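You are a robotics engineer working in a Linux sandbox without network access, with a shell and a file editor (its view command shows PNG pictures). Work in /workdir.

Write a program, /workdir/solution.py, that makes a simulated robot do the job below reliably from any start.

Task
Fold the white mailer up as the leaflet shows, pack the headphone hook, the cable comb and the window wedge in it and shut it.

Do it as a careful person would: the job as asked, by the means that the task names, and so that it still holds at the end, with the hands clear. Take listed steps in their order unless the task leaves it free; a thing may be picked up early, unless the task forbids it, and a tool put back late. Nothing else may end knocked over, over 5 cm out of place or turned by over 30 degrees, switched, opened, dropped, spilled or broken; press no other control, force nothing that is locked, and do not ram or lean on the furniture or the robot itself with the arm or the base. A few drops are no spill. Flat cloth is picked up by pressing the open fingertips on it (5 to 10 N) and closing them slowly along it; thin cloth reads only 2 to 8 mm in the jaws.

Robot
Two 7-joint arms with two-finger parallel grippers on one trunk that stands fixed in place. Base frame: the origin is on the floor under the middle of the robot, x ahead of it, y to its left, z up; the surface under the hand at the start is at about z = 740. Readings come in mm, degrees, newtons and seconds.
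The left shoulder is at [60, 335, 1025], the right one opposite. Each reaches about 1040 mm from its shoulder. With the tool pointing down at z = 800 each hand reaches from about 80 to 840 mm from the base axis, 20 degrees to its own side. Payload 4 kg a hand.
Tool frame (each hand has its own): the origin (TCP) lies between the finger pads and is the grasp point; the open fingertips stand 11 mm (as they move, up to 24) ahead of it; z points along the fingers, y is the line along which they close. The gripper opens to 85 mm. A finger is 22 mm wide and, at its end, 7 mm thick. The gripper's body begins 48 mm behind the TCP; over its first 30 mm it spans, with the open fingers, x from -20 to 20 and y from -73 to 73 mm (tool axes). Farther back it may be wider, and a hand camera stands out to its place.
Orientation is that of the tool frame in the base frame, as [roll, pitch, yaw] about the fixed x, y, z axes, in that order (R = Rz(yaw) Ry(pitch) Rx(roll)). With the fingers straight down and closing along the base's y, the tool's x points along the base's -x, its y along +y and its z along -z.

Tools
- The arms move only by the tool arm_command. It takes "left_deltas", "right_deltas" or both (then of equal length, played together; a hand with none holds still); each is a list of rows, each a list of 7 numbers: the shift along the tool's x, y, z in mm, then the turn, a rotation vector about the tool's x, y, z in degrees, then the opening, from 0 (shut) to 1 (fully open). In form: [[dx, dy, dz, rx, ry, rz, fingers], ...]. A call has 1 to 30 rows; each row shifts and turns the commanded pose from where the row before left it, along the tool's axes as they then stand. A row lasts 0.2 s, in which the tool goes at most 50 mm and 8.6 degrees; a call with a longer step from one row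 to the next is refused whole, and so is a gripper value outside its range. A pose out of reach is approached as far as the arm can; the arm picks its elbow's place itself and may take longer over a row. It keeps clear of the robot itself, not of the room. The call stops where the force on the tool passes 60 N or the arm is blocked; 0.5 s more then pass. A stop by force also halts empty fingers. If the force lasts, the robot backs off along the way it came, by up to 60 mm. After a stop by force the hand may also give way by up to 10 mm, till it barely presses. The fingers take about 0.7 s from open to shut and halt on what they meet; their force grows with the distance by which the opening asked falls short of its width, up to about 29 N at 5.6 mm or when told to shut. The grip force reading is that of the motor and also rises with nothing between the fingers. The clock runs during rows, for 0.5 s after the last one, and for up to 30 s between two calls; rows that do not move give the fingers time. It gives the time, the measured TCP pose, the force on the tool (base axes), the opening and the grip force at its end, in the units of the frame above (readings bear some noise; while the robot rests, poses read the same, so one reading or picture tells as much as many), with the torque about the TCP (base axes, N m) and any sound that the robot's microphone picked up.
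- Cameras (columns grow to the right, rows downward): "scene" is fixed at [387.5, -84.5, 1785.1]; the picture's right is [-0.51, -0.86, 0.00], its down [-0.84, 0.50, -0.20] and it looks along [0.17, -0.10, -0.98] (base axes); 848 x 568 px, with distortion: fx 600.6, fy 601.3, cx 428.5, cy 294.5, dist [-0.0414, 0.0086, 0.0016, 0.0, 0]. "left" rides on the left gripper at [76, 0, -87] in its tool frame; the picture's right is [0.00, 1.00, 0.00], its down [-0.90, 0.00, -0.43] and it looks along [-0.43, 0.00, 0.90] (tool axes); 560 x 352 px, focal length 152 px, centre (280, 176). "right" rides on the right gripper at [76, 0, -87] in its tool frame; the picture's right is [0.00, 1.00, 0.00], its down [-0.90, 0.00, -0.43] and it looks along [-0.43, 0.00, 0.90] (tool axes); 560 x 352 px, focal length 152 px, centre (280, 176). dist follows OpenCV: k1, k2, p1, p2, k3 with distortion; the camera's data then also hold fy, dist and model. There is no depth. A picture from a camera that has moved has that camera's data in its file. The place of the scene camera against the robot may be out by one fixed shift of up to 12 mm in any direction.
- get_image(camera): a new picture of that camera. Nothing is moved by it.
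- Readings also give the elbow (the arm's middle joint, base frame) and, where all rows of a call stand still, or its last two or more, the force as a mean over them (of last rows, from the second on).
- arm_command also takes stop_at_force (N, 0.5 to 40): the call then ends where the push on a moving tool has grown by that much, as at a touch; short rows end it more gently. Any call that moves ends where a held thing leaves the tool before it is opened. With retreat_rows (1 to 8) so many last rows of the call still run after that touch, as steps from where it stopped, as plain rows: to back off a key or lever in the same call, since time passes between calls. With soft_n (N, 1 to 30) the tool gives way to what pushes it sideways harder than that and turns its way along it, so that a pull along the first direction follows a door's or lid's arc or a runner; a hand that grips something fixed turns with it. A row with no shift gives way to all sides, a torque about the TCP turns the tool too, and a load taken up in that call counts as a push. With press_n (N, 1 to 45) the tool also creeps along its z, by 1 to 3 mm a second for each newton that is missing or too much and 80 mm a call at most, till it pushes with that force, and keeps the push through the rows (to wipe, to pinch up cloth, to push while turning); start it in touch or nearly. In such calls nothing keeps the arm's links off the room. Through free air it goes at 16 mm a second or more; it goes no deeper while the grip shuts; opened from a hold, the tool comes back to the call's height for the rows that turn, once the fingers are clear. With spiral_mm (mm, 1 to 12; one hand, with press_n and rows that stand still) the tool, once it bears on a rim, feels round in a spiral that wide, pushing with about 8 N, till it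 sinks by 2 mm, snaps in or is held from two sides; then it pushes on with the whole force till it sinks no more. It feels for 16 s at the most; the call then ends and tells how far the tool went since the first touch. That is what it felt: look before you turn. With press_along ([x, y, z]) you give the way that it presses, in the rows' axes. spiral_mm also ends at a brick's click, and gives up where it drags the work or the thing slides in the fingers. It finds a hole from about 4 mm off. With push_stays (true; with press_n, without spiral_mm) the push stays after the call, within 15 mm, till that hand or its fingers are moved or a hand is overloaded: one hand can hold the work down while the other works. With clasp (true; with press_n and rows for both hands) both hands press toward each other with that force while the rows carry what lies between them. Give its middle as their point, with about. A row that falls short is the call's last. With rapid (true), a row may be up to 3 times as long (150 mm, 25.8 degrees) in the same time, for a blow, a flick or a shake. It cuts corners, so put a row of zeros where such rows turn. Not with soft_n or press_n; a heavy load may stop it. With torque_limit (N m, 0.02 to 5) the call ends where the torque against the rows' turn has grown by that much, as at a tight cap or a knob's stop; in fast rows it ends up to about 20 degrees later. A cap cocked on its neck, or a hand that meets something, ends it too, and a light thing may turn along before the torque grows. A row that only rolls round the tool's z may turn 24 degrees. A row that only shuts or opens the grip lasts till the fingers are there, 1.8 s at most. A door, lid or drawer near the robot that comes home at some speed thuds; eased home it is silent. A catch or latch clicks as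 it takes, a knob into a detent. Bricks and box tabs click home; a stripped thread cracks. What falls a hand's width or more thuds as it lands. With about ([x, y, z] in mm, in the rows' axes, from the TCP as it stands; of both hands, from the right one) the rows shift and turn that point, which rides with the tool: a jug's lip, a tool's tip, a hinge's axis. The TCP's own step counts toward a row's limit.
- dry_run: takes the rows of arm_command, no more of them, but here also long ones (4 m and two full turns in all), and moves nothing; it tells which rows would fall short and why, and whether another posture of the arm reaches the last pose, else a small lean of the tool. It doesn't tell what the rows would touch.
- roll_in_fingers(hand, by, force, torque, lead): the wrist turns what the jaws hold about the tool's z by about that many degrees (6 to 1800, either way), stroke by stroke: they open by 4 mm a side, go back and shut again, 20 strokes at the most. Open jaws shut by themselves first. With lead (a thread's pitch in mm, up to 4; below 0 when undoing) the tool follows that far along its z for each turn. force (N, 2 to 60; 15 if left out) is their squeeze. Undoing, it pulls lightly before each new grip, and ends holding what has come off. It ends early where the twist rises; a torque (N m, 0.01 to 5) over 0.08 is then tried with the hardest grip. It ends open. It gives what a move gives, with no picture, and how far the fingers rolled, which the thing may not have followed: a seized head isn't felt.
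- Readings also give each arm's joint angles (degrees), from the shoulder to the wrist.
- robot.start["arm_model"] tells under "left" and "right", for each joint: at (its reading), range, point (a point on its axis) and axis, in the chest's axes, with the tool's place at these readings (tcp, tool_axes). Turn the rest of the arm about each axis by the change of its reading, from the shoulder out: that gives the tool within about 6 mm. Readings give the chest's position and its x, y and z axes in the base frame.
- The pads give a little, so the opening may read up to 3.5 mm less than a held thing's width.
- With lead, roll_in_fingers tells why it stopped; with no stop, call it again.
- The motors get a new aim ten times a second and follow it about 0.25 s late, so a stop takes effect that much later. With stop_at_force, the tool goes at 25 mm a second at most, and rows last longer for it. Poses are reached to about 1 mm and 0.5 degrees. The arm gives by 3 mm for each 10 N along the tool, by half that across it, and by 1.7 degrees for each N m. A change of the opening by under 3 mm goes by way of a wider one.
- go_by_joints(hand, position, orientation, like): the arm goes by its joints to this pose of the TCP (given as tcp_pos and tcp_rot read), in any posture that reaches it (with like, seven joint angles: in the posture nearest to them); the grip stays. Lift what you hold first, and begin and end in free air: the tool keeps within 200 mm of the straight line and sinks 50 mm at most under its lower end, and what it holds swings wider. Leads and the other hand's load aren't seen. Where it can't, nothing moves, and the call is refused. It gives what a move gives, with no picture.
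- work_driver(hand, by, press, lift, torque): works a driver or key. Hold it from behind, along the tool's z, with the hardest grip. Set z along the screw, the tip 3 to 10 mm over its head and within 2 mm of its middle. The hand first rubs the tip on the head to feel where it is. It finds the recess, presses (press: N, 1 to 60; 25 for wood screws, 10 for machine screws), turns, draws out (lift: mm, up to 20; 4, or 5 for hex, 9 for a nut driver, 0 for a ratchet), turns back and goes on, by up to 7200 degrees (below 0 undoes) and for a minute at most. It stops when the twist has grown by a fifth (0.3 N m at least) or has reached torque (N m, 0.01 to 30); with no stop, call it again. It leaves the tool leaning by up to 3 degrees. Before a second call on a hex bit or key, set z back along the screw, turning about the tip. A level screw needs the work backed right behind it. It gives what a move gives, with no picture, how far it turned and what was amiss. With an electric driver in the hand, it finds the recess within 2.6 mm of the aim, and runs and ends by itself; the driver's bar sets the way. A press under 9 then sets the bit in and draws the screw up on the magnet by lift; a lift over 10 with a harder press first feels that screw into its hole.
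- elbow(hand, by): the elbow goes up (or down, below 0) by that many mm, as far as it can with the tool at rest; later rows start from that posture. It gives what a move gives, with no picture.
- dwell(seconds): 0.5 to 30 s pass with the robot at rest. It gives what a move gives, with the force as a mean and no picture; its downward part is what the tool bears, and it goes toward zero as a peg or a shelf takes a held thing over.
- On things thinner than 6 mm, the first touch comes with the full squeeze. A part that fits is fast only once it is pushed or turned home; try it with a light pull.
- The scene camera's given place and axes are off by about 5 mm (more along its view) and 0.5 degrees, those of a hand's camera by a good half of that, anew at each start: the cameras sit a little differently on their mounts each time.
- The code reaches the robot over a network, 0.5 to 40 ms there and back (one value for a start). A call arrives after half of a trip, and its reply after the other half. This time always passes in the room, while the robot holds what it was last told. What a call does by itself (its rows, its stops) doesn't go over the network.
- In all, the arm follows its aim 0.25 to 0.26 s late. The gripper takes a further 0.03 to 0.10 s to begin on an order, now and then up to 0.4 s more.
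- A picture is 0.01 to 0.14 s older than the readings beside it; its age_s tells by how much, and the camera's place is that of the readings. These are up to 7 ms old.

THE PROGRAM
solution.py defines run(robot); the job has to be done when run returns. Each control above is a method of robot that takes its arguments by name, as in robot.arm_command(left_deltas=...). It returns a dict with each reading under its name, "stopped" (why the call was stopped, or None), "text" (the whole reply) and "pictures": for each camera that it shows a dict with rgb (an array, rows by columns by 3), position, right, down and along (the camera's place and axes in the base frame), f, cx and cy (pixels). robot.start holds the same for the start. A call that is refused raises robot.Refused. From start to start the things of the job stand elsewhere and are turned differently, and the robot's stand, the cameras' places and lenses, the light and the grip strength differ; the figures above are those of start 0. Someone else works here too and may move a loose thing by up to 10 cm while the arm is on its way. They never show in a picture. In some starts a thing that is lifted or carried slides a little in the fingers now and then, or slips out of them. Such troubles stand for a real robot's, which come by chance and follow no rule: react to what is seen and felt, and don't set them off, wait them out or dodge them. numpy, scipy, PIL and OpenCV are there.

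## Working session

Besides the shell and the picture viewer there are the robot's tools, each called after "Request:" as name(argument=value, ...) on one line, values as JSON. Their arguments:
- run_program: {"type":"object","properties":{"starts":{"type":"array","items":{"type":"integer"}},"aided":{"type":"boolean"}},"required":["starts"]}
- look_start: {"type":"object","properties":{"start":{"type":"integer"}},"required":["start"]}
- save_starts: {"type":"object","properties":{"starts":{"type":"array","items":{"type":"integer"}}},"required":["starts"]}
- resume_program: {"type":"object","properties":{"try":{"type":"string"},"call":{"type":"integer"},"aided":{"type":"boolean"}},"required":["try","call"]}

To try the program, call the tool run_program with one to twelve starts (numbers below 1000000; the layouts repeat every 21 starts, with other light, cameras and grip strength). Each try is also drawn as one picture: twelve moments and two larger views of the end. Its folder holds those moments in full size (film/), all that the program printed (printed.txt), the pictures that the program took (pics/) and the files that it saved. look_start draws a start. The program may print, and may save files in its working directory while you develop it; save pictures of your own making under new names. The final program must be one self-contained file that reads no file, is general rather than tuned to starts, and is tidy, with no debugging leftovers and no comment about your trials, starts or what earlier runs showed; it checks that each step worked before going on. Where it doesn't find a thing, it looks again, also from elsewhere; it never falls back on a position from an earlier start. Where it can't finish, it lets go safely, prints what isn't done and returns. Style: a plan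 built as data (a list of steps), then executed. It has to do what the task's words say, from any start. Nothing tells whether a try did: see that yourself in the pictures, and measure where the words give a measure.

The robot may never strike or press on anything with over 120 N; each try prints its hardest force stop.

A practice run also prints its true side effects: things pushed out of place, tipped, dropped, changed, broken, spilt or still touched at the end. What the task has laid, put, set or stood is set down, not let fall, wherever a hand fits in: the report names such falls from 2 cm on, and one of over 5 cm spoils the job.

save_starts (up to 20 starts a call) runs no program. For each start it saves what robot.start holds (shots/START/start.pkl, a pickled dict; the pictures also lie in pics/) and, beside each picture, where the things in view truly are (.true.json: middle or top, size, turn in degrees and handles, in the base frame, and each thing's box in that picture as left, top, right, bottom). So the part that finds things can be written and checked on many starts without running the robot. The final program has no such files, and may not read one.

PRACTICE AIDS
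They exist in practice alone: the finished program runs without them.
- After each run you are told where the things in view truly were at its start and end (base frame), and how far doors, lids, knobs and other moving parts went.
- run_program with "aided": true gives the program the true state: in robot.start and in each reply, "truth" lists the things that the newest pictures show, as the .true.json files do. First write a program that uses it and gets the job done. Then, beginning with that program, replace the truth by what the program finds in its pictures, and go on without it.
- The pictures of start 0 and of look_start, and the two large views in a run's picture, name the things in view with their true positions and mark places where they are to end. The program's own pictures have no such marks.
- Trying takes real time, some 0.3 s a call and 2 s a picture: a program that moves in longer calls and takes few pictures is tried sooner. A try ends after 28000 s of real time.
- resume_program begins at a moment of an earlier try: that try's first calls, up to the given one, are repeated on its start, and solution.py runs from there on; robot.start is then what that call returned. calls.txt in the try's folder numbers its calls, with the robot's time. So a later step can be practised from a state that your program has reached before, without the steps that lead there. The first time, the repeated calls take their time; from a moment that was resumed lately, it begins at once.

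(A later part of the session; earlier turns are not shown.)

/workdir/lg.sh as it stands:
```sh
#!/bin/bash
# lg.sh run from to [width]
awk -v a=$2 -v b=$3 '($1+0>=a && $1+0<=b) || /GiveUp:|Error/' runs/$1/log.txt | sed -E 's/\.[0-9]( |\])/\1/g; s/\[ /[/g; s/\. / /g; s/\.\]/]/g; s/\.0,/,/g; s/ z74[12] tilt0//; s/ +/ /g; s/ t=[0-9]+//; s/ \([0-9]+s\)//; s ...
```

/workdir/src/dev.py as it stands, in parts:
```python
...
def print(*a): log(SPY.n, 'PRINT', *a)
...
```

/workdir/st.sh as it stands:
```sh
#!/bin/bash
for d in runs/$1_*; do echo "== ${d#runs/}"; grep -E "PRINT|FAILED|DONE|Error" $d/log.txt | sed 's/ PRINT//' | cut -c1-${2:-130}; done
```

```bash
cd /workdir; cat src/see.py src/things.py
```

```text
# ---------------------------------------------------------------- seeing the mailer
CAMERAS = ('left', 'right', 'scene')
SHOULDERS = {'left': vec(60, 335, 1025), 'right': vec(60, -335, 1025)}
CREASES = list(PANELS)[1:]
WORTH = vec(1, -0.25, -1.5)
SLOTS = [np.array([(u - 2, v - 12), (u - 2, v + 12), (u + 2, v + 12), (u + 2, v - 12)]) for u in (-86.4, 86.4) for v in (-30, 30)]


def pixel(image, at):
    """The image's values at these (column, row); 0 outside it."""
    x, y = np.moveaxis(np.rint(np.clip(at, -1, 2000)).astype(int), -1, 0)
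    inside = (x >= 0) & (y >= 0) & (x < image.shape[1]) & (y < image.shape[0])
    return np.where(inside, image[y * inside, x * inside], 0)


def along_outline(outline, spacing):
    """Points along a polygon, each with its outward normal."""
    sense = np.sign(cv2.contourArea(outline.astype(np.float32), True))
    for a, b in zip(outline, np.roll(outline, -1, 0)):
        count, way = max(1, round(np.linalg.norm(b - a) / spacing)), unit(b - a)
        for share in (np.arange(count) + 0.5) / count:
            yield *(a + share * (b - a)), sense * way[1], -sense * way[0]


class Blank:
    """The flat blank as a map of its panels, with points on their rims and on their faces."""

    def __init__(self):
        self.map = np.zeros((1200, 1200), np.uint8)
        rim = [(0, u, v, -a, -b) for slot in SLOTS for u, v, a, b in along_outline(slot, 3)]
        in_slots = len(rim)
        for index, (*_, outline) in enumerate(PANELS.values()):
            cv2.fillPoly(self.map, [np.rint(outline * 2 + 600).astype(np.int32)], index + 1)
            rim += [(index, *point) for point in along_outline(outline, 5)]
        rim = np.array(rim)
        slot = np.arange(len(rim)) < in_slots
        self.panel, self.rim, self.out = rim[:, 0].astype(int), rim[:, 1:3], rim[:, 3:]
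        self.cut = (self.panel_at(self.rim + 0.9 * self.out) < 0) | slot
        grid = np.mgrid[-224:225:14.0, -112:286:14.0].reshape(2, -1).T
        self.face = grid[np.min([self.panel_at(grid + way) for way in ((3, 3), (3, -3), (-3, 3), (-3, -3))], 0) >= 0]
        self.face_panel = self.panel_at(self.face)

    def panel_at(self, points):
        return pixel(self.map, points * 2 + 600).astype(int) - 1


BLANK = Blank()


class View:
    """One picture: its camera, where it shows card (+1) or something coloured (-1), and the card's edges."""

    def __init__(self, name, reply, mount):
        self.name, self.picture = name, reply['pictures'][name]
        self.place(mount)
        self.rgb = self.picture['rgb']
        hsv = cv2.cvtColor(cv2.GaussianBlur(self.rgb, (0, 0), 0.6), cv2.COLOR_RGB2HSV)
        black = cv2.morphologyEx(np.uint8(hsv[..., 2] < 52), cv2.MORPH_OPEN, np.ones((7, 7), np.uint8))
        robot = cv2.dilate(black, np.ones((7, 7), np.uint8))
        for hand in SHOULDERS.keys() - {name}:
            self.paint_arm(robot, hand, reply)
        self.free = robot == 0
        pale, coloured = (hsv[..., 1] < 62) & (hsv[..., 2] > 60), (hsv[..., 1] > 90) & (hsv[..., 2] > 45)
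        self.card = (pale.astype(np.int8) - coloured) * self.free
        self.edges, self.normals, self.edge_map = self.find_edges(pale)

    def place(self, mount):
        """`mount` is the shift and the turn, in its own axes, by which the camera sits off its given place."""
        axes = np.array([self.picture[key] for key in ('right', 'down', 'along')], float).T
        self.position = vec(*self.picture['position']) + axes @ mount[:3]
        self.axes = axes @ cv2.Rodrigues(np.radians(mount[3:]))[0]

    def project(self, points):
        p = (points - self.position) @ self.axes
        depth = np.maximum(p[..., 2], 1e-3)
        x, y = p[..., 0] / depth, p[..., 1] / depth
        if 'dist' in self.picture:
            k1, k2, p1, p2, k3 = self.picture['dist']
            r2 = np.minimum(x * x + y * y, 2)
            k = 1 + r2 * (k1 + r2 * (k2 + r2 * k3))
            x, y = x * k + 2 * p1 * x * y + p2 * (r2 + 2 * x * x), y * k + p1 * (r2 + 2 * y * y) + 2 * p2 * x * y
        f = self.picture['f']
        return np.stack([self.picture['cx'] - 0.5 + f * x, self.picture['cy'] - 0.5 + self.picture.get('fy', f) * y], -1)

    def scale(self, points):
        """Pixels per mm at these points."""
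        return self.picture['f'] / np.maximum((points - self.position) @ self.axes[:, 2], 1)

    def paint_arm(self, mask, hand, reply):
        tcp, elbow = vec(*reply[hand + '_tcp_pos']), vec(*reply[hand + '_elbow'])
        x, _, z = Rot.from_euler('xyz', reply[hand + '_tcp_rot'], degrees=True).as_matrix().T
        joints = [(*SHOULDERS[hand], 60), (*elbow, 58), (*tcp - 310 * z, 52), (*tcp - 150 * z, 64),
                  (*tcp - 100 * z + 76 * x, 26), (*tcp - 80 * z, 44)]
        for *ball, radius in np.vstack([np.linspace(a, b, 14) for a, b in zip(joints, joints[1:])]):
            if (ball - self.position) @ self.axes[:, 2] > 60:
                cv2.circle(mask, np.rint(self.project(ball)).astype(int), int(radius * self.scale(ball)), 1, -1)

    def find_edges(self, pale):
        """Where something pale ends against something darker or browner, which way it faces there, and a map of these."""
        white = cv2.GaussianBlur(np.float32(self.rgb @ vec(-0.7, 0, 1.5)), (0, 0), 0.8)
        dx, dy = cv2.Sobel(white, -1, 1, 0), cv2.Sobel(white, -1, 0, 1)
        steep = np.hypot(dx, dy)
        y, x = np.nonzero(cv2.Canny(np.int16(dx), np.int16(dy), 28, 44, L2gradient=True) * self.free)
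        at, out = np.stack([x, y], 1), -np.stack([dx[y, x], dy[y, x]], 1) / steep[y, x, None]
        a, b, c = (map_coordinates(steep, (at + step * out).T[::-1], order=1, mode='nearest') for step in (-1, 0, 1))
        at = at + out * np.clip((a - c) / np.minimum(2 * (a - 2 * b + c), -1e-3), -0.7, 0.7)[:, None]
        keep = (pixel(pale, at - 2 * out) | pixel(pale, at - 3.5 * out)) > 0
        numbers = np.zeros(pale.shape, int)
        for shift in (1, 0):
            numbers[y[keep], np.maximum(x[keep] - shift, 0)] = np.nonzero(keep)[0]
        out[0] = 0
        return at, out, numbers


def panel_frames(state, height):
    """Axes and origins of all panels in the base frame. A state is x, y, heading and the angles of the creases."""
    R, t = map(np.array, zip(*placements(dict(zip(CREASES, state[3:]))).values()))
    turn = rot(Z, state[2])
    return turn @ R, t @ turn.T + vec(*state[:2], height)


def placed(frames, panel, flat):
    return np.einsum('nij,nj->ni', frames[0][panel], flat) + frames[1][panel]


def first_card(frames, eye, points):
    """How far before each point (mm; below 0 behind it) the line of sight first meets card."""
    eyes, rays = np.einsum('pi,pij->pj', eye - frames[1], frames[0]), (points - eye) @ frames[0]
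    share = (CARD / 2 - eyes[:, 2:]) / (rays[..., 2] + 1e-9)
    hit = BLANK.panel_at(eyes[:, None, :2] + share[..., None] * rays[..., :2]) == np.arange(len(eyes))[:, None]
    return (1 - np.where(hit & (share > 0), share, 99).min(0)) * np.linalg.norm(points - eye, axis=1)


def rim_in_sight(view, frames, panels=None):
    """The rim points that should show as edges: their panel, flat place, pixel, facing and pixels per mm."""
    which = np.isin(BLANK.panel, panels) if panels else np.ones(len(BLANK.panel), bool)
    panel, rim, out = BLANK.panel[which], BLANK.rim[which], BLANK.out[which]
    eye = np.einsum('pi,pij->pj', view.position - frames[1], frames[0])[panel]
    flat, out = np.c_[rim, np.where(eye[:, 2] > CARD / 2, CARD, 0)], np.c_[out, 0 * panel]
    points, sight = placed(frames, panel, flat), eye - flat
    at, sight = view.project(points), sight / np.linalg.norm(sight, axis=1)[:, None]
    keep = pixel(view.free, at) > 0
    cut, panel, flat, out, points, sight, at = (a[keep] for a in (BLANK.cut[which], panel, flat, out, points, sight, at))
    inner, along = placed(frames, panel, flat - 1.5 * out), placed(frames, panel, flat + out[:, [1, 0, 2]] * (1, -1, 0))
    way, inward = view.project(along) - at, view.project(inner) - at
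    facing = way[:, ::-1] * (1, -1) / (np.linalg.norm(way, axis=1)[:, None] + 1e-9)
    facing *= -np.sign(np.sum(facing * inward, 1))[:, None]
    scale = view.scale(points)
    beyond = points + np.c_[facing, 0 * scale] @ view.axes.T * (2.5 + 1 / scale)[:, None]
    cut_shows = cut & ((np.sum(sight * out, 1) * CARD * scale > 0.6) | (panel == 0))
    keep = (first_card(frames, view.position, inner) < 2) & (cut_shows | (first_card(frames, view.position, beyond) < -3000))
    return panel[keep], flat[keep], at[keep], facing[keep], scale[keep]


def match_edges(view, at, facing, reach):
    """For each rim point how well the nearest like edge across it fits within `reach` pixels (0 to 1), and that edge."""
    steps = np.linspace(-1, 1, 2 * int(min(reach.max(initial=1), 20) / 0.7) + 3) * np.minimum(reach, 20)[:, None]
    index = pixel(view.edge_map, at[:, None] + steps[..., None] * facing[:, None])
    miss = np.einsum('nki,ni->nk', view.edges[index] - at[:, None], facing) / reach[:, None]
    fit = np.clip(1 - miss ** 2, 0, 1) ** 2 * (np.einsum('nki,ni->nk', view.normals[index], facing) > 0.88)
    best = np.arange(len(at)), fit.argmax(1)
    return fit[best], view.edges[index[best]]


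def evidence(views, frames, slack, panels=None):
    """Rim points that are found and that are missed within `slack` mm, and face points that lie on something coloured."""
    which = np.isin(BLANK.face_panel, panels) if panels else slice(None)
    face = placed(frames, BLANK.face_panel[which], np.c_[BLANK.face, np.full(len(BLANK.face), CARD / 2)][which])
    total = np.zeros(3)
    for view in views:
        _, _, at, facing, scale = rim_in_sight(view, frames, panels)
        fit, edge = match_edges(view, at, facing, 1 + slack * scale)
        cells = np.floor(edge / np.clip(5 * view.scale(frames[1][0]), 3, 8)) @ (1, 1000)
        best_first = np.argsort(-fit)
        once = best_first[np.unique(cells[best_first], return_index=True)[1]]
        total += (fit * np.sqrt(scale))[once].sum(), (1 - fit) @ np.sqrt(scale), (pixel(view.card, view.project(face)) < 0).sum()
    return total


def branch(name):
    """The indices of a panel and of all that hang on it."""
    return [list(PANELS).index(name), *(i for child, (parent, *_) in PANELS.items() if parent == name for i in branch(child))]


class Eyes:
    """Fits the jointed model of the mailer to pictures, and learns how the cameras sit."""

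    def __init__(self, height):
        self.height, self.mounts = height, {name: np.zeros(6) for name in CAMERAS}

    def refine(self, views, state, spread, slacks, calibrate=False):
        """Least squares on the edges, held back by the state given and its spread."""
        prior, size = np.array(state, float), len(state)
        if calibrate:
            prior = np.r_[prior, np.zeros(18)]
            spread = np.r_[spread, np.tile([3, 3, 3, 0.4, 0.4, 0.4], 2), 10, 10, 10, 0.6, 0.6, 0.6]
        x = np.r_[state, *self.mounts.values()][:len(prior)]

        def misses(x, matches):
            frames = panel_frames(x[:size], self.height)
            if calibrate:
                self.mounts = dict(zip(CAMERAS, x[size:].reshape(3, 6)))
                for view in views:
                    view.place(self.mounts[view.name])
            return np.concatenate([weight * np.sum((view.project(placed(frames, panel, flat)) - edge) * facing, 1)
                                   for view, panel, flat, edge, facing, weight in matches] + [(x - prior) / spread])

        for slack in slacks:
            frames, matches = panel_frames(x[:size], self.height), []
            for view in views:
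                panel, flat, at, facing, scale = rim_in_sight(view, frames)
                fit, edge = match_edges(view, at, facing, 1 + slack * scale)
                weight = np.sqrt(fit) / (1.0 + (1.0 + slack / 2) * scale)
                matches.append((view, *(a[fit > 0] for a in (panel, flat, edge, facing, weight))))
            now = misses(x, matches)
            slope = np.array([misses(x + 0.05 * way, matches) - now for way in np.eye(len(x))]).T / 0.05
            x = x - np.linalg.lstsq(slope, now, rcond=None)[0]
            misses(x, [])
        return x[:size]

    def try_angles(self, views, state, name, limits):
        """The state with the angle at which this panel, with what hangs on it, best explains the pictures."""
        index, panels = 3 + CREASES.index(name), branch(name)
        step = {'back': 2, 'lid': 3}.get(name, 6)
        states = [np.r_[state[:index], angle, state[index + 1:]] for angle in span(*limits, step)]
        return max(states, key=lambda s: evidence(views, panel_frames(s, self.height), 6, panels) @ WORTH)

    def try_places(self, views, state, reach, step, turn):
        """The state at the place and heading, of those near it, where the mailer best covers what is pale."""
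        frames = panel_frames(np.r_[0, 0, 0, state[3:]], 0)
        face = placed(frames, BLANK.face_panel, np.c_[BLANK.face, 0 * BLANK.face_panel])[::4]
        ring = placed(frames, BLANK.panel, np.c_[BLANK.rim + 12 * BLANK.out, 0 * BLANK.panel])[::4]
        shifts = np.array([(x, y, 0) for x in span(-reach, reach, step) for y in span(-reach, reach, step)]) + vec(*state[:2], self.height)
        headings = state[2] + span(-turn, turn, step / 3)
        scores = np.zeros((len(headings), len(shifts)))
        for view in views:
            eye = rot(Z, -state[2]) @ (view.position - vec(*state[:2], self.height))
            points = np.vstack([face, ring[first_card(frames, eye, ring) < -3000]])
            for score, heading in zip(scores, headings):
                card = pixel(view.card, view.project(points @ rot(Z, heading).T + shifts[:, None]))
                on, round_it = card[:, :len(face)], card[:, len(face):]
                score += np.sum(on - 2 * (on < 0), 1) - np.sum(round_it, 1)
        heading, shift = np.unravel_index(scores.argmax(), scores.shape)
        return np.r_[shifts[shift, :2], headings[heading], state[3:]]

    def quality(self, views, state):
        found, missed, astray = evidence(views, panel_frames(state, self.height), 2.5)
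        return found / (found + missed + 2 * astray + 10)

    def follow(self, views, expected, limits):
        """The state near the expected one that the pictures show. `limits` has the range of each crease that has moved."""
        spread = np.r_[10, 10, 3, [6 if name in limits else 1.5 for name in CREASES]]

        def worth(state):
            return evidence(views, panel_frames(state, self.height), 3) @ WORTH - abs(state - expected)[3:].sum() / 5

        def fitted(state):
            state = self.refine(views, state, spread, (12, 9, 6, 4, 3, 2))
            for name in sorted(limits, key=CREASES.index):
                other = self.try_angles(views, state, name, limits[name])
                if abs(other - state).max() > 4:
                    state = max(state, self.refine(views, other, spread, (8, 5, 3, 2)), key=worth)
            return state

        state = fitted(expected)
        for reach, step, turn in ((15, 5, 8), (120, 12, 36)):
            if self.quality(views, state) < 0.5:
                state = max(state, fitted(self.try_places(views, expected, reach, step, turn)), key=worth)
        return state


# ---------------------------------------------------------------- seeing the things to pack
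THICK = 16.0
# name: its outline round its middle as it lies flat
OUTLINES = {
    'headphone hook': [(-35, 20), (35, 20), (35, -20), (-10, -20), (-10, -4), (-3, -4), (-3, -12), (27, -12),
                       (27, 12), (-27, 12), (-27, 0), (-35, 0)],
    'cable comb': [(34, -13), (-34, -13)] + [(12.2 * tooth - 30.5 + x, y) for tooth in range(6)
                                             for x, y in ((-3.5, -3), (-3.5, 13), (3.5, 13), (3.5, -3))],
    'window wedge': [(-37.3, 15.9), (36.4, 2.2), (37.3, -2.7), (-31.5, -15.5)],
}


def likeness(view, name):
    """For each pixel how far it has the thing's colour, from -1 to 1. Robot and card may hide it and count less."""
    red, green, blue = np.moveaxis(cv2.GaussianBlur(np.float32(view.rgb), (0, 0), 0.6) + 10, -1, 0)
    if 'hook' in name:
        margin = np.minimum(blue / green - 1.2, red / green - 1.05) / 0.15
    elif 'comb' in name:
        margin = np.minimum(green / red - 1.12, green / blue - 1.15) / 0.1
    else:
        orange = (red - green) / red ** 0.3
        wood = np.median(orange[(view.card < 0) & (green > blue) & (red > green)])
        margin = np.minimum(orange / wood - 1.42, green / blue - 1.2) / 0.15
    return np.float32(np.clip(margin, np.where(view.card > 0, -0.4, -1.0 * view.free), 1))


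def blobs(view, colour, height):
    """Size and place on the table of each patch of this colour that could be a thing."""
    _, _, stats, middles = cv2.connectedComponentsWithStats(np.uint8(colour > 0.5))
    for (column, row), area in zip(middles[1:], stats[1:, cv2.CC_STAT_AREA]):
        ray = view.axes @ vec(column - view.picture['cx'], row - view.picture['cy'], view.picture['f'])
        if ray[2] < -0.25 * np.linalg.norm(ray):
            point = view.position + ray * (height + THICK / 2 - view.position[2]) / ray[2]
            if area > 20 and 200 < area / view.scale(point) ** 2 < 6000:
                yield area, point


def corners(name, middle, axes):
    return np.array([[(x, y, z) for x, y in OUTLINES[name]] for z in (-THICK / 2, THICK / 2)]) @ axes.T + middle


def fit_thing(views, colours, name, point):
    """How well the thing's outline can be laid over its colour near this point of the table, its middle and its axes."""
    height, corner = point[2], point[:2] - 90
    grid = np.dstack([*np.meshgrid(np.arange(180), np.arange(180)), np.zeros((180, 180))]) + vec(*corner, height)
    maps = [(view, cv2.remap(colour, np.float32(view.project(grid)), None, cv2.INTER_LINEAR))
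            for view, colour in zip(views, colours) if view.scale(point) < 5]
    maps = [(view, image, image[image > 0].sum()) for view, image in maps if (image > 0).sum() > 300]

    def pose(x, y, heading, roll):
        axes = rot(Z, heading) @ rot(U, roll)
        return vec(x, y, height - corners(name, 0, axes)[..., 2].min()), axes

    def overlap(guess):
        points, total = corners(name, *pose(*guess)), vec(0, 1)
        for view, image, whole in maps:
            eye, shape = view.position, np.zeros(image.shape, np.uint8)
            ends = eye[:2] + (points[..., :2] - eye[:2]) * (eye[2] - height) / (eye[2] - points[..., 2:])
            ends = np.rint((ends - corner) * 8).astype(np.int32)
            for face in [*ends, *np.stack([*ends, *np.roll(ends, 1, 1)[::-1]], 1)]:
                cv2.fillPoly(shape, [face], 1, shift=3)
            total += vec(image[shape > 0].sum(), whole) * view.scale(point) ** 2
        return total[0] / total[1] - 0.05 * abs(sin(guess[3]))

    def climb(guess, step):
        moves = [(*(sign * step * way * (1, 1, 2.5)), 0) for way in np.eye(3) for sign in (1, -1)]
        for _ in range(6):
            guess, last = max([guess, *(guess + moves)], key=overlap), guess
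            if guess is last:
                break
        return guess

    guesses = [vec(*point[:2], heading, roll) for heading in range(0, 360, 20) for roll in (0, 180, 90)]
    for step, kept in ((5, 14), (2.5, 5), (1.2, 2), (0.6, 1)):
        guesses = sorted((climb(guess, step) for guess in guesses), key=overlap)[-kept:]
    return overlap(guesses[0]), *pose(*guesses[0])


def find_thing(views, name, near):
    """The middle and axes of a thing that lies on the table within an arm's sweep of this point, or None."""
    colours, places = [likeness(view, name) for view in views], []
    found = [blob for view, colour in zip(views, colours) for blob in blobs(view, colour, near[2])]
    for _, point in sorted(found, key=lambda blob: -blob[0]):
        if np.linalg.norm(point - near) < 620 and all(np.linalg.norm(point - other) > 45 for other in places):
            places.append(vec(*point[:2], near[2]))
    fit = max((fit_thing(views, colours, name, point) for point in places[:3]), key=lambda fit: fit[0], default=[0])
    return fit[1:] if fit[0] > 0.5 else None
```

```bash
cd /workdir; cat src/coll.py src/kin.py src/fake.py; cat tmp/sheet.py; ./st.sh 047 200; ls runs | tail -20; ls runs/047_start8 | head -30
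```

```text
"""offline clearance model (development only)"""
from geo import *
from scipy.spatial import cKDTree
def boxpts(x,y,d,st=4):
    g=[np.linspace(a,b,max(2,int(abs(b-a)/st)+1)) for a,b in (x,y,d)]
    P=np.stack(np.meshgrid(*g,indexing='ij'),-1)
    m=np.zeros(P.shape[:3],bool); m[[0,-1]]=1; m[:,[0,-1]]=1; m[:,:,[0,-1]]=1
    return P[m]
_c={}
def cloud(gap):
    """points in tool axes about the middle of the fingertips; returns (pts,label)"""
    gap=round(gap)
    if gap in _c: return _c[gap]
    h=gap/2; k=tip_ahead(0)-tip_ahead(gap); parts=[]
    kn=62+11*min(1,gap/60)
    for s in (1,-1):
        parts.append(('pad',boxpts((-11,11),(s*h,s*(h+6.5)),(0,19),3)))
        for d in np.arange(20,96-k,3):
            y=np.interp(d,[20,47,56,85-k*1.5,95-k],[h+14,h+31,max(h+32,38.5),kn,kn-8]); x=11 if d<40 else 19.5
            parts.append(('link',boxpts((-x,x),(s*(h if d<45 else max(0,h-(d-45)*1.2)),s*y),(d,d+.01))))
    parts.append(('palm',boxpts((-19.5,19.5),(-20,20),(72-k,88-k))))
    a=np.radians(np.arange(0,360,8))
    for d in np.arange(88,330,6):
        r=39 if d<160 else 46
        parts.append(('base',np.stack([r*np.cos(a),(r+3*(d<120))*np.sin(a),a*0+d-k],1)))
    parts.append(('cam',boxpts((61,100),(-22,22),(100-k,135-k))))
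    parts.append(('cam',boxpts((30,75),(-46,46),(170-k,215-k),6)))
    P=np.concatenate([p for _,p in parts])*[1,1,-1]; L=np.concatenate([[n]*len(p) for n,p in parts])
    _c[gap]=(P,L); return _c[gap]
def hand(tip,R,gap=0):
    P,L=cloud(gap); return P@R.T+tip,L
def panel_dist(P,name,pl):
    R,t=pl[name]; Q=(P-t)@R; o=PANELS[name][3]; a=o; b=np.roll(o,-1,0); q=Q[:,None,:2]
    e=b-a; f=np.clip(((q-a)*e).sum(-1)/np.maximum((e*e).sum(-1),1e-9),0,1); d=np.linalg.norm(q-a-f[...,None]*e,axis=-1).min(1)
    cr=((a[:,1]>q[...,1])!=(b[:,1]>q[...,1]))&(q[...,0]<a[:,0]+(q[...,1]-a[:,1])*e[:,0]/np.where(e[:,1]==0,1,e[:,1]))
    d[cr.sum(1)%2==1]=0
    return np.hypot(d,np.maximum(0,np.abs(Q[:,2]-1.5)-1.5))
def clear(ang,tip,R,gap=0,other=None,lim=12,skip=()):
    P,L=hand(tip,R,gap); pl=placements(ang); out=[]
    for n in PANELS:
        d=panel_dist(P,n,pl)
        for part in ('pad','link','palm','base','cam'):
            if (n,part) in skip or n in skip: continue
            m=d[L==part].min()
            if m<lim: out.append(f'{n}/{part}:{m:.0f}')
    i=np.argmin(np.where(L=='pad',99,P[:,2]))
    if P[i,2]<lim: out.append(f'table/{L[i]}:{P[i,2]:.0f}')
    if other is not None:
        Q,M=hand(*other); d,j=cKDTree(Q).query(P); i=d.argmin(); out.append(f'HAND {L[i]}-{M[j[i]]}:{d[i]:.0f}')
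    return ' '.join(out)
"""offline arm model: follows tool poses with least joint motion and reports joint margins"""
from geo import *
import pickle
class Kin:
    def __init__(s,start,hand):
        m=start['arm_model'][hand]; s.at=np.array(m['at']); s.rng=np.array(m['range']); c=vec(0,0,1024.8)
        s.pt=np.array(m['point'])+c; s.ax=np.array(m['axis']); s.tcp=np.array(m['tcp'])+c; s.R=np.array(m['tool_axes']).T; s.q=s.at.copy()
    def fk(s,q):
        R=np.eye(3); t=np.zeros(3); P=[];A=[]
        for i in range(7):
            P.append(R@s.pt[i]+t); A.append(R@s.ax[i]); T=rot(s.ax[i],q[i]-s.at[i]); t=t+R@(s.pt[i]-T@s.pt[i]); R=R@T
        return R@s.tcp+t,R@s.R,np.array(P),np.array(A)
    def go(s,p,R,it=12):
        for _ in range(it):
            x,Q,P,A=s.fk(s.q); e=np.r_[(p-x)/300,Rot.from_matrix(R@Q.T).as_rotvec()]
            if np.abs(e).max()<5e-4: break
            J=np.vstack([np.cross(A,x-P).T/300,A.T]); mid=s.rng.mean(1); half=np.diff(s.rng)[:,0]/2
            near=np.clip((np.abs(s.q-mid)-(half-15))/15,0,1)*np.sign(s.q-mid)
            Ji=J.T@np.linalg.inv(J@J.T+1e-4*np.eye(6)); dq=Ji@e-(np.eye(7)-Ji@J)@near*0.03
            dq*=min(1,0.2/np.abs(dq).max()); s.q=np.clip(s.q+np.degrees(dq),*s.rng.T)
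        x,Q,P,A=s.fk(s.q); s.P=P
        return np.linalg.norm(p-x),np.degrees(Rot.from_matrix(R@Q.T).magnitude())
    def margin(s):
        m=np.minimum(s.q-s.rng[:,0],s.rng[:,1]-s.q); m[3]=min(m[3],(s.q[3]-15)); return m
if __name__=='__main__':
    st=pickle.load(open('../shots/9/start.pkl','rb')); d=pickle.load(open('../runs/017_start9/look020.pkl','rb'))['reply']
    for h in ('left','right'):
        k=Kin(st,h); x,Q,P,A=k.fk(np.array(d[h+'_joint angles'])); print(x,d[h+'_tcp_pos'],Rot.from_matrix(Q).as_euler('xyz',degrees=True),d[h+'_tcp_rot'])
        p0,R0=k.fk(k.q)[:2]; p1=np.array(d[h+'_tcp_pos']); R1=Rot.from_euler('xyz',d[h+'_tcp_rot'],degrees=True).as_matrix()
        rv=Rot.from_matrix(R0.T@R1).as_rotvec()
        if h=='left': rv=rv*(1 if True else -1)
        for f in np.linspace(0,1,30): e=k.go(p0+f*(p1-p0),R0@Rot.from_rotvec(f*rv).as_matrix())
        print(e,k.q.round(0),d[h+'_joint angles'])
"""offline stand-in: runs solution.py's motions on the arm model; reports reach, joint margins, hand/arm clearance"""
import sys,json,pickle,importlib.util,os,copy
os.environ['OMP_NUM_THREADS']='1'; os.environ['OPENBLAS_NUM_THREADS']='1'
from kin import *
import coll
from scipy.spatial import cKDTree
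import types
src=''.join(open('/workdir/src/'+f).read() for f in 'geo.py see.py things.py arms.py bench.py fold.py pack.py shut.py main.py'.split())
open('/workdir/tmp/all.py','w').write(src)
sol=types.ModuleType('sol'); exec(compile(src,'/workdir/tmp/all.py','exec'),sol.__dict__)
def segd(a,b,c,d):
    P=np.linspace(a,b,12); Q=np.linspace(c,d,12); return np.linalg.norm(P[:,None]-Q[None],axis=-1).min()
def stack():
    f=sys._getframe(1); o=[]
    while f.f_back:
        if f.f_code.co_filename.endswith('all.py') and f.f_code.co_name not in('move','travel','push','hold_down','approach','run','carry_out','stand_back','<lambda>'): o.append(f)
        f=f.f_back
    return o
class Fake:
    Refused=sol.Trouble
    def __init__(s,i,hands=False):
        s.start=pickle.load(open(f'/workdir/shots/{i}/start.pkl','rb')); s.k={h:Kin(s.start,h) for h in sol.HANDS}; s.th={}
        for c in ['scene','left','right']:
            for t in json.load(open(f'/workdir/shots/{i}/pics/000_{c}.true.json'))['things']: s.th[t['name']]=t
        s.c={h:list(s.k[h].fk(s.k[h].q)[:2])+[85.] for h in s.k}; s.t=0; s.rep={}; s.hands=hands; s.held=None; s.out=[]
        s.things={n:(sol.vec(*s.th[n]['centre']),sol.rot(sol.Z,s.th[n]['yaw']-10.5*('wedge' in n))) for n in sol.GRIPS}
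        s.start.update(s.reply())
    def reply(s,stopped=None,text=''):
        r=dict(stopped=stopped,text=stopped or text,time_s=s.t)
        for h,(p,R,g) in s.c.items():
            r.update({h+'_tcp_pos':list(p),h+'_tcp_rot':list(Rot.from_matrix(R).as_euler('xyz',degrees=True)),h+'_gripper_width':max(g,26 if s.held and s.held[0]==h else 0),h+'_contact_force':[0,0,0],h+'_joint angles':list(s.k[h].q),h+'_grasp_force':0,h+'_torque':[0,0,0]})
        return r
    def note(s,key,val,info=''):
        f=stack()[0]; d=s.rep.setdefault(f.f_code.co_name,{})
        if key not in d or val<d[key][0]: d[key]=(val,f'{info}@{f.f_lineno}')
    def arm_command(s,**kw):
        rows={h:kw[h+'_deltas'] for h in s.k if kw.get(h+'_deltas')}; n=len(next(iter(rows.values()))); stop=None; fn=stack()[0].f_code.co_name
        if kw.get('stop_at_force',9)<=4: n=max(1,int(n*(.85 if fn=='set_down' else .55))); stop='stopped in row: as much'
        for i in range(n):
            for h in rows:
                r=rows[h][i]; p,R,g=s.c[h]; p=p+R@r[:3]; R=R@Rot.from_rotvec(r[3:6],degrees=True).as_matrix(); s.c[h]=[p,R,r[6]*85]
                assert np.linalg.norm(r[:3])<=50 and np.linalg.norm(r[3:6])<=8.6 and -1e-9<=r[6]<=1+1e-9,(fn,r)
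                e=s.k[h].go(p,R); m=s.k[h].margin()
                s.note('short',-(e[0]+e[1]*3),h[0]); s.note('joint',m.min(),f'{h[0]}{m.argmin()+1}')
                if fn=='take' and r[6]==0 and not s.held:
                    nm=min(s.things,key=lambda k:np.linalg.norm(s.things[k][0]-p)); s.held=(h,nm,R.T@(s.things[nm][0]-p),R.T@s.things[nm][1])
                if s.held and s.held[0]==h and r[6]>.2:
                    ax=R@s.held[3]; s.things[s.held[1]]=(p+R@s.held[2],sol.rot(sol.Z,np.degrees(np.arctan2(ax[1,0],ax[0,0])))); s.out.append(f'{s.held[1].split()[1]}>{s.things[s.held[1]][0][:2].round()}'); s.held=None
            if i%3==0 or i==n-1:
                PL,PR=[s.k[h].fk(s.k[h].q)[2] for h in ('left','right')]
                s.note('arms',min(segd(PL[a],PL[a+2],PR[b],PR[b+2]) for a in (1,3) for b in (1,3))-100)
                s.note('low',min(PL[3,2],PL[5,2],PR[3,2],PR[5,2])-740-50)
        s.t+=n*.2+.5
        return s.reply(stop,'click click' if kw.get('press_n')==35 else '')
    def dry_run(s,**kw):
        (key,rows),=kw.items(); h=key[:-7]; k=copy.deepcopy(s.k[h]); p,R,g=s.c[h]
        for r in rows:
            n=int(max(np.linalg.norm(r[:3])/50,np.linalg.norm(r[3:6])/9))+1; p0,R0=p,R
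            for f in np.arange(1,n+1)/n:
                p=p0+R0@r[:3]*f; R=R0@Rot.from_rotvec(np.array(r[3:6])*f,degrees=True).as_matrix(); e=k.go(p,R)
                if e[0]+3*e[1]>2: return dict(text='fall short')
        return dict(text='')
    def dwell(s,seconds): s.t+=seconds; return s.reply()
    def go_by_joints(s,hand,position,orientation,like):
        k=s.k[hand]; k.q=np.array(like,float); R=Rot.from_euler('xyz',orientation,degrees=True).as_matrix(); k.go(np.array(position),R,60); s.c[hand][:2]=np.array(position),R; return s.reply()
def look(b,changes=()):
    b.angles.update({k:v for k,v in dict(changes).items() if np.ndim(v)==0}); return 0
def fit_blank(b,*a):
    m=b.robot.th['white mailer']; b.believe(np.r_[m['centre'][:2],m['yaw'],np.zeros(16)])
sol.Bench.look=look; sol.Bench.peek=lambda *a:None; sol.Bench.views=lambda b,c=():[b.robot]; sol.fit_blank=fit_blank
sol.find_thing=lambda v,name,near:v[0].things[name]; sol.Eyes.try_places=lambda e,v,st,*a:st
_move=sol.Bench.move
def move(b,paths,**o):
    f=b.robot
    if f.hands:
        fr=stack()[0]
        rows=b.arms.cut_into_rows({b.hands[k]:v for k,v in paths.items()},15); best=(99,''); pl=sol.placements(b.angles); hb=(99,''); n=len(next(iter(rows.values())))
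        for i in range(n):
            C={}
            for h in sol.HANDS:
                p,R,g=rows[h][i] if h in rows else b.arms.aim[h]
                P,L=coll.hand(b.axes.T@(p+R[:,2]*tip_ahead(g)-b.origin),b.axes.T@R,g); C[h]=P,L=P[::2],L[::2]
                if h in rows and (o.get('free') or o.get('stop_at_force')==8 or fr.f_code.co_name=='pack') and i>=min(2,n-1):
                    for nm in sol.PANELS:
                        d=coll.panel_dist(P[P[:,2]<250],nm,pl) if (P[:,2]<250).any() else np.array([99]); j=d.argmin()
                        if d[j]<best[0]: best=(d[j],f'{h[0]}:{L[P[:,2]<250][j]}/{nm} {i}/{n}')
            d,j=cKDTree(C['left'][0]).query(C['right'][0],distance_upper_bound=40); k=d.argmin()
            if d[k]<hb[0]: hb=(d[k],f"{C['left'][1][j[k]]}-{C['right'][1][k]} {i}/{n}")
        if best[0]<3 or hb[0]<18: print(f'   {fr.f_code.co_name}@{fr.f_lineno}',f'card {best[0]:.0f} {best[1]}' if best[0]<3 else '',f'HANDS {hb[0]:.0f} {hb[1]}' if hb[0]<18 else '')
    return _move(b,paths,**o)
sol.Bench.move=move
def one(i):
    f=Fake(i,hands=i==9 and 'C' in os.environ); sol.print=lambda *a:f.out.append(' '.join(map(str,a))[:70]) if 'is folded' not in a[0] else 0; sol.run(f); o=f'{i} t={f.t:.0f} '
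    lim=dict(short=-1,joint=4,arms=20,hands=25,low=40)
    for fn,d in f.rep.items():
        x=[f'{k}={v:.0f}({w})' for k,(v,w) in d.items() if v<lim[k]]
        if x: o+=f' [{fn}: '+' '.join(x)+']'
    return o+' '+' '.join(f.out[:-3] if len(f.out)<7 else f.out).replace('.','')
if __name__=='__main__':
    from multiprocessing import Pool
    for o in Pool(2).imap(one,[int(a) for a in sys.argv[1:]] or range(21)): print(o,flush=True)
import sys,pickle,cv2,numpy as np
# sheet.py run:n ... -> tmp/o.png (2 columns of pairs)
rows=[]
for a in sys.argv[1:]:
    r,n=a.split(':'); d=pickle.load(open(f'/workdir/runs/{r}/look{int(n):03d}.pkl','rb'))
    im=np.hstack([cv2.resize(d['pics'][c]['rgb'],(476,299),interpolation=cv2.INTER_AREA) for c in list(d['pics'])[:2]])[...,::-1].copy()
    cv2.putText(im,f"{a} {d['label']}",(5,20),0,.6,(0,255,255),2); rows.append(im)
if len(rows)%2: rows.append(rows[0]*0)
cv2.imwrite('/workdir/tmp/o.png',np.vstack([np.hstack(rows[i:i+2]) for i in range(0,len(rows),2)]))
== 047_start10
41 get the cable comb out of the way: the cable comb has moved
152 fold the back wall up: a pose is out of reach
156 clearing the hands: a pose is out of reach
482 fold the left wing: the wing L panel stands at only -47 degrees
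504 fold the left wing: the wing L panel stands at only -49 degrees
526 fold the left wing: the wing L panel stands at only -50 degrees
548 fold the left wing: the wing L panel stands at only -50 degrees
549 FAILED fold the left wing
== 047_start12
426 fold the tuck flap: the hand met something: stopped in row 16 (right hand): the arm was blocked (upper arm on something outside); the commanded pose is now the measured one
432 fold the tuck flap: the mailer is not seen where it should be
437 fold the tuck flap: the mailer is not seen where it should be
442 fold the tuck flap: the mailer is not seen where it should be
446 FAILED fold the tuck flap
== 047_start17
131 fold the back wall up: a pose is out of reach
132 clearing the hands: a pose is out of reach
179 slide the mailer between the hands: something is in the way of the fingers
187 slide the mailer between the hands: something is in the way of the fingers
217 fold the right ears in: a pose is out of reach
218 clearing the hands: a pose is out of reach
231 fold the right ears in: a pose is out of reach
246 fold the right ears in: a pose is out of reach
261 fold the right ears in: a pose is out of reach
266 FAILED fold the right ears in
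== 047_start5
137 fold the back wall up: a pose is out of reach
141 clearing the hands: a pose is out of reach
496 shut the lid: the lid panel stands at only 74 degrees
529 DONE
== 047_start8
36 get the headphone hook out of the way: the headphone hook has moved
39 clearing the hands: a pose is out of reach
247 fold the back wall up: a pose is out of reach
251 clearing the hands: a pose is out of reach
531 fold the tuck flap: the hand met something: stopped in row 16 (right hand): the arm was blocked (upper arm on something outside); the commanded pose is now the measured one
537 fold the tuck flap: the mailer is not seen where it should be
542 fold the tuck flap: the mailer is not seen where it should be
547 fold the tuck flap: the mailer is not seen where it should be
549 FAILED fold the tuck flap
== 047_start9
232 raise the left wall: the outer L panel stands at only -3 degrees
528 DONE
038_start14
039_start14
040_start14
041_start14
042_start14
043_start14
044_start14
045_start14
046_start10
046_start12
046_start17
046_start5
046_start8
046_start9
047_start10
047_start12
047_start17
047_start5
047_start8
047_start9
calls.txt
film
film.png
log.txt
look018.pkl
look021.pkl
look024.pkl
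look027.pkl
look030.pkl
look035.pkl
look042.pkl
look045.pkl
look049.pkl
look054.pkl
look067.pkl
look070.pkl
look075.pkl
look088.pkl
look100.pkl
look112.pkl
look124.pkl
look136.pkl
look148.pkl
look160.pkl
look172.pkl
look184.pkl
look189.pkl
look202.pkl
look211.pkl
look218.pkl
```

```bash
cd /workdir; ./lg.sh 047_start12 405 446 260; echo; ./lg.sh 047_start8 515 535 260; sed -n 420,427p runs/047_start12/calls.txt; ls runs/047_start12/film
```

```text
405 pack |+ [-7 9 28] e[-0 0 -2 ] F[0 0 -0] g27
406 set_down |+ [-6 10 8] e[0 1 4] F[0 0 -0] g27 stopped in row 7 (
407 set_down |+ [-7 9 10] e[-0 -0 0] F[-0 -0 0] g38
408 set_down |+ [-6 -7 118] e[-0 2 -0] F[-0 0 -0] g38
409 stand_back |+ [215 -76 170] e[0 -1 0] F[-0 0 0] g0 |- [-216 -75 171] e[-0 -0 1] F[0 0 0] g0
412 LOOK pack B=87? wL=14 | [566 -18 -91] q0.51 err[1 -0 0]
415 FIND window wedge [569 -9 748 ] 176 up-1 true [565, -18, 751] -171 0
415 STEP fold the tuck flap
416 press_wall |+ [215 -75 170] e[0 -0 0] F[0 -0 0] g0 |- [-135 -14 111] e[-0 0 1] F[-0 0 0] g0
417 press_wall |- [-87 -4 72] e[-1 0 0] F[0 0 -0] g0
418 press_wall |- [-86 -4 67] e[-0 0 -4] F[-2 -4 20] g0
419 press_wall |- [-86 -4 67] e[3 1 8] F[0 -0 20] g0
422 LOOK press_wall B=87 wL=14 | [566 -18 -91] q0.48 err[1 0 0]
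423 fold_tuck |+ [134 72 240] e[-1 -1 1] F[0 0 0] g57
424 fold_tuck |+ [54 70 200] e[0 -0 -1] F[1 -0 0 ] g57
425 fold_tuck |+ [53 70 201] e[-0 -0 0] F[-0 0 1] g3
426 fold_tuck |+ [58 60 172] e[5 -1 7] F[1 -0 1] g3 the right upper arm leant on something, up to 55 N hardest press of base, trunk or arm so far: 54 N stopped in row 16 (right hand): the arm was blocked (upper arm on something outside); the commanded pose is 
426 PRINT fold the tuck flap: the hand met something: stopped in row 16 (right hand): the arm was blocked (upper arm on something outside); the commanded pose is now the measured one
427 draw_out |- [-130 -10 120] e[0 1 -0] F[-0 0 -0] g28 hardest press of base, trunk or arm so far: 54 N
428 draw_out |- [-129 -11 130] e[0 -0 0] F[0 0 -0] g28 hardest press of base, trunk or arm so far: 54 N
429 stand_back |+ [215 -71 171] e[0 3 1] F[-0 1 3] g15 |- [-215 -75 169] e[-0 -0 -0] F[0 -0 0] g0 hardest press of base, trunk or arm so far: 54 N
432 LOOK carry_out B=87/91 L=-2/34 T=1/28 wL=14 | [566 -18 -91] q0.02 err[33 149 1] z744 tilt1
432 PRINT fold the tuck flap: the mailer is not seen where it should be
433 draw_out |+ [215 -71 171] e[0 -0 148] F[-0 1 2] g12 hardest press of base, trunk or arm so far: 54 N stopped in row 2 (
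434 stand_back |+ [214 -76 169 ] e[-0 -1 -0] F[-0 1 3] g12 |- [-215 -74 171 ] e[-0 0 1 ] F[0 -1 -1] g0 hardest press of base, trunk or arm so far: 54 N
437 LOOK carry_out B=87? L=-2/42 T=1/14 wL=14/9 | [566 -18 -91] q0.02 err[35 146 -3] z745 tilt2
437 PRINT fold the tuck flap: the mailer is not seen where it should be
438 draw_out |+ [214 -76 167] e[0 0 144] F[-0 0 1] g11 hardest press of base, trunk or arm so far: 54 N stopped in row 3 (
439 stand_back |+ [214 -76 169] e[-0 -1 -0] F[-0 1 2] g11 |- [-215 -74 170] e[-0 0 0] F[-0 -0 -0] g0 hardest press of base, trunk or arm so far: 54 N
442 LOOK carry_out B=87/91 L=-2/45 T=1/6 wL=14/5 | [566 -18 -91] q0.02 err[37 142 -7] z746 tilt3
442 PRINT fold the tuck flap: the mailer is not seen where it should be
443 draw_out |+ [213 -76 157] e[-0 -0 135] F[1 -0 2] g9 hardest press of base, trunk or arm so far: 54 N stopped in row 5 (
444 draw_out |+ [230 -88 223] e[-2 0 -2] F[0 0 0] g37 hardest press of base, trunk or arm so far: 54 N
445 draw_out |+ [231 -87 225] e[0 0 0] F[0 -0 0] g37 hardest press of base, trunk or arm so far: 54 N
446 stand_back |+ [215 -75 170] e[0 -0 0] F[0 0 0] g0 |- [-215 -74 169] e[-0 0 -0] F[-0 -0 0] g0 hardest press of base, trunk or arm so far: 54 N
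446 FAILED fold the tuck flap

517 LOOK pack B=86? wL=14/87 | [580 -3 -90] q0.42 err[0 -0 -0]
520 FIND window wedge [579 3 748 ] -179 up1 true [580, -3, 751] -170 0
520 STEP fold the tuck flap
521 press_wall |+ [214 -74 168] e[-0 0 -1] F[0 0 0] g0 |- [-134 -13 109] e[0 1 -0] F[0 -0 0] g0
522 press_wall |- [-88 -5 71] e[-1 -0 -0] F[0 0 -0] g0
523 press_wall |- [-87 -5 67] e[-0 -0 -4] F[-2 -4 22] g0
524 press_wall |- [-87 -5 68] e[3 1 9] F[0 1 19] g0
527 LOOK press_wall B=86 wL=14/87 | [580 -3 -90] q0.46 err[0 -0 -0]
528 fold_tuck |+ [134 81 238 ] e[-1 0 -0] F[-0 0 -0] g56
529 fold_tuck |+ [55 76 199] e[1 -0 -1] F[0 1 0] g56
530 fold_tuck |+ [54 76 199] e[0 -0 -1] F[1 0 1] g3
531 fold_tuck |+ [56 62 170] e[2 -3 5] F[0 -1 -0] g3 the right upper arm leant on something, up to 67 N hardest press of base, trunk or arm so far: 66 N stopped in row 16 (right hand): the arm was blocked (upper arm on something outside); the commanded pose is
531 PRINT fold the tuck flap: the hand met something: stopped in row 16 (right hand): the arm was blocked (upper arm on something outside); the commanded pose is now the measured one
532 draw_out |- [-131 -16 107] e[1 -1 -12] F[0 -0 0] g28 hardest press of base, trunk or arm so far: 66 N
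533 draw_out |- [-133 -16 130] e[-1 0 0] F[-0 0 1] g28 hardest press of base, trunk or arm so far: 66 N
534 stand_back |+ [214 -73 171] e[0 1 1] F[-0 0 4] g21 |- [-215 -74 171 ] e[-0 0 1 ] F[-0 -0 0] g0 hardest press of base, trunk or arm so far: 66 N
420 497.0 s get_image
421 497.0 s get_image
422 497.1 s get_image
423 500.4 s arm_command
424 501.7 s arm_command
425 503.2 s arm_command
426 508.1 s arm_command
427 509.6 s arm_command
00_0s.png
01_43s.png
02_88s.png
03_154s.png
04_243s.png
05_300s.png
06_338s.png
07_419s.png
08_468s.png
09_490s.png
10_513s.png
11_526s.png
```

```bash
cd /workdir; python3 - <<'E'
import pickle,glob
for r,ns in (('047_start12',(400,446)),('047_start8',(505,540)),('047_start9',(400,470)),('047_start5',(380,440))):
    for f in sorted(glob.glob(f'runs/{r}/look*.pkl')):
        n=int(f[-7:-4])
        if ns[0]<=n<=ns[1]:
            d=pickle.load(open(f,'rb')); rp=d['reply']
            print(r,n,d['label'],'R',rp['right_joint angles'],rp['right_elbow'],rp['right_tcp_pos'],'L',rp['left_joint angles'],rp['left_elbow'])
E
```

```text
047_start12 412 pack R [-47.5, 58.4, -97.2, 111.2, 61.1, 67.0, 69.5] [290.0, -600.7, 1250.3] [478.4, -237.0, 933.8] L [-18.6, 22.8, -33.1, 107.8, -1.2, 40.5, 127.6] [209.4, 387.3, 1415.0]
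047_start12 415 find window wedge R [-47.5, 58.4, -97.2, 111.2, 61.1, 67.0, 69.5] [290.0, -600.7, 1250.3] [478.4, -237.0, 933.8] L [-18.6, 22.8, -33.1, 107.8, -1.2, 40.5, 127.6] [209.4, 387.3, 1415.0]
047_start12 422 press_wall R [-47.2, 58.4, -97.0, 110.9, 61.1, 67.2, 69.7] [294.9, -598.4, 1250.3] [478.9, -236.9, 933.4] L [-28.3, 63.9, -60.4, 99.1, 27.0, 26.5, 157.2] [386.8, 513.6, 1213.3]
047_start12 432 carry_out R [-47.1, 35.8, -71.8, 111.7, 32.6, 42.6, 96.1] [216.6, -511.4, 1367.7] [483.5, -237.7, 934.5] L [-31.0, 28.7, -52.5, 107.9, 15.5, 40.8, 112.4] [224.9, 440.9, 1397.1]
047_start12 437 carry_out R [-44.9, 35.7, -71.0, 110.7, 32.6, 45.5, 96.0] [222.5, -506.6, 1368.4] [478.4, -236.3, 932.4] L [-31.1, 28.7, -52.6, 107.7, 15.5, 41.1, 112.5] [222.4, 439.5, 1395.8]
047_start12 442 carry_out R [-44.8, 35.7, -70.9, 110.5, 32.7, 45.5, 95.9] [224.6, -505.5, 1371.1] [478.9, -235.9, 932.8] L [-31.1, 28.7, -52.6, 107.7, 15.5, 41.1, 112.5] [222.4, 439.5, 1395.8]
047_start8 517 pack R [-44.7, 53.3, -89.3, 107.2, 55.4, 61.1, 76.4] [289.1, -573.0, 1281.5] [498.6, -225.1, 933.5] L [-21.1, 24.4, -34.9, 106.9, 0.9, 40.4, 126.3] [217.5, 397.6, 1410.3]
047_start8 520 find window wedge R [-44.7, 53.3, -89.3, 107.2, 55.4, 61.1, 76.4] [289.1, -573.0, 1281.5] [498.6, -225.1, 933.5] L [-21.1, 24.4, -34.9, 106.9, 0.9, 40.4, 126.3] [217.5, 397.6, 1410.3]
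047_start8 527 press_wall R [-44.1, 53.5, -88.8, 106.8, 55.6, 61.4, 76.7] [291.6, -572.3, 1278.7] [499.6, -224.3, 931.7] L [-29.8, 64.4, -61.1, 98.3, 28.9, 27.4, 155.9] [381.2, 525.5, 1213.1]
047_start8 537 carry_out R [-42.4, 38.2, -70.7, 107.6, 35.0, 45.9, 94.9] [241.5, -508.9, 1359.0] [501.1, -224.3, 934.4] L [-31.6, 29.0, -51.1, 106.4, 14.7, 41.8, 113.8] [228.1, 440.9, 1393.4]
047_start9 410 pack R [-37.8, 30.2, -60.2, 110.0, 22.0, 41.3, 104.9] [216.9, -460.7, 1389.3] [483.8, -220.9, 932.8] L [-32.7, 28.5, -51.7, 107.8, 14.3, 41.1, 114.8] [219.1, 442.2, 1397.2]
047_start9 413 find cable comb R [-37.8, 30.2, -60.2, 110.0, 22.0, 41.3, 104.9] [216.9, -460.7, 1389.3] [483.8, -220.9, 932.8] L [-32.7, 28.5, -51.7, 107.8, 14.3, 41.1, 114.8] [219.1, 442.2, 1397.2]
047_start9 420 find window wedge R [-48.5, 35.7, -61.5, 97.8, 33.5, 67.4, 137.8] [212.0, -516.8, 1371.1] [479.9, -400.1, 942.2] L [-43.4, 31.8, -51.7, 98.3, 27.4, 63.6, 143.4] [211.1, 485.9, 1385.3]
047_start9 425 find window wedge R [-48.4, 57.1, -54.2, 86.8, 53.9, 53.2, 161.2] [285.7, -593.9, 1255.4] [607.3, -509.9, 812.7] L [-43.3, 31.7, -51.6, 98.4, 27.5, 63.6, 143.3] [212.2, 484.9, 1383.8]
047_start9 439 pack R [-39.5, 33.1, -64.5, 109.5, 27.2, 42.6, 100.1] [229.0, -480.6, 1381.1] [487.6, -219.2, 932.3] L [-32.4, 28.7, -51.9, 108.4, 15.0, 40.7, 114.0] [221.7, 441.8, 1399.4]
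047_start9 442 find window wedge R [-39.5, 33.1, -64.5, 109.5, 27.2, 42.6, 100.1] [229.0, -480.6, 1381.1] [487.6, -219.2, 932.3] L [-32.4, 28.7, -51.9, 108.4, 15.0, 40.7, 114.0] [221.7, 441.8, 1399.4]
047_start9 449 press_wall R [-40.6, 32.6, -65.2, 110.3, 26.8, 42.5, 100.5] [221.3, -481.4, 1381.0] [482.4, -221.9, 933.3] L [-30.7, 65.4, -63.0, 99.4, 32.3, 28.2, 153.6] [385.4, 530.3, 1204.6]
047_start9 456 tuck over R [-46.9, 114.4, -89.0, 105.7, 49.8, 7.1, 159.0] [314.2, -619.6, 857.1] [617.9, -78.5, 906.9] L [-30.7, 65.4, -63.0, 99.4, 32.3, 28.0, 153.6] [385.4, 530.3, 1204.6]
047_start9 463 fold_tuck R [-39.5, 31.4, -63.5, 110.4, 25.4, 42.1, 100.9] [220.1, -472.2, 1388.3] [482.1, -221.8, 933.1] L [-34.4, 29.0, -54.3, 107.7, 16.1, 42.2, 113.3] [221.7, 451.2, 1395.8]
047_start9 470 press_wall R [-39.2, 32.1, -63.5, 109.7, 25.8, 42.6, 101.7] [224.9, -473.8, 1384.5] [484.2, -220.3, 933.0] L [-31.3, 65.0, -62.7, 100.6, 32.4, 26.8, 152.8] [376.7, 534.0, 1206.7]
047_start5 382 pack R [-40.1, 31.6, -60.9, 108.4, 22.9, 43.2, 107.3] [221.8, -473.0, 1386.6] [492.7, -239.2, 933.8] L [-16.6, 22.8, -31.8, 108.2, -1.1, 39.1, 125.3] [213.2, 381.7, 1414.0]
047_start5 385 find cable comb R [-40.1, 31.6, -60.9, 108.4, 22.9, 43.2, 107.3] [221.8, -473.0, 1386.6] [492.7, -239.2, 933.8] L [-16.6, 22.8, -31.8, 108.2, -1.1, 39.1, 125.3] [213.2, 381.7, 1414.0]
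047_start5 388 find window wedge R [-40.1, 31.6, -60.9, 108.4, 22.9, 43.2, 107.3] [221.8, -473.0, 1386.6] [492.7, -239.2, 933.8] L [-16.6, 22.8, -31.8, 108.2, -1.1, 39.1, 125.3] [213.2, 381.7, 1414.0]
047_start5 393 find window wedge R [-18.1, 54.9, -31.4, 72.3, 40.8, 59.5, 95.1] [380.0, -442.0, 1269.8] [669.4, -406.6, 813.0] L [-16.4, 22.9, -31.6, 108.1, -1.0, 39.3, 125.2] [211.4, 380.4, 1414.8]
047_start5 407 pack R [-41.1, 31.9, -62.0, 108.6, 23.2, 43.4, 107.2] [217.3, -480.8, 1388.1] [490.4, -239.6, 934.3] L [-16.8, 22.6, -31.8, 108.2, -1.1, 39.6, 125.5] [211.6, 381.8, 1415.5]
047_start5 410 find window wedge R [-41.1, 31.9, -62.0, 108.6, 23.2, 43.4, 107.2] [217.3, -480.8, 1388.1] [490.4, -239.6, 934.3] L [-16.8, 22.6, -31.8, 108.2, -1.1, 39.6, 125.5] [211.6, 381.8, 1415.5]
047_start5 417 press_wall R [-40.7, 32.3, -61.5, 108.5, 23.6, 43.1, 107.1] [223.8, -480.5, 1384.0] [493.0, -240.4, 931.5] L [-27.8, 63.1, -59.7, 99.9, 28.2, 24.7, 154.1] [386.0, 513.4, 1222.3]
047_start5 424 tuck over R [-47.9, 116.5, -92.4, 102.6, 46.2, 13.7, 163.3] [304.2, -620.2, 842.7] [625.9, -94.3, 905.9] L [-27.9, 63.1, -59.7, 100.0, 28.2, 24.5, 154.1] [384.4, 511.7, 1221.1]
047_start5 431 fold_tuck R [-41.1, 33.4, -62.9, 108.1, 25.0, 43.7, 105.7] [223.6, -481.7, 1379.4] [495.1, -238.5, 931.8] L [-28.2, 27.5, -49.0, 107.8, 13.0, 40.3, 113.0] [227.1, 428.1, 1401.6]
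047_start5 438 press_wall R [-41.5, 33.4, -63.1, 107.9, 24.9, 44.0, 106.1] [229.2, -488.6, 1379.7] [494.8, -240.2, 932.9] L [-27.5, 63.3, -60.0, 99.6, 29.0, 24.9, 153.2] [388.9, 509.6, 1219.4]
```

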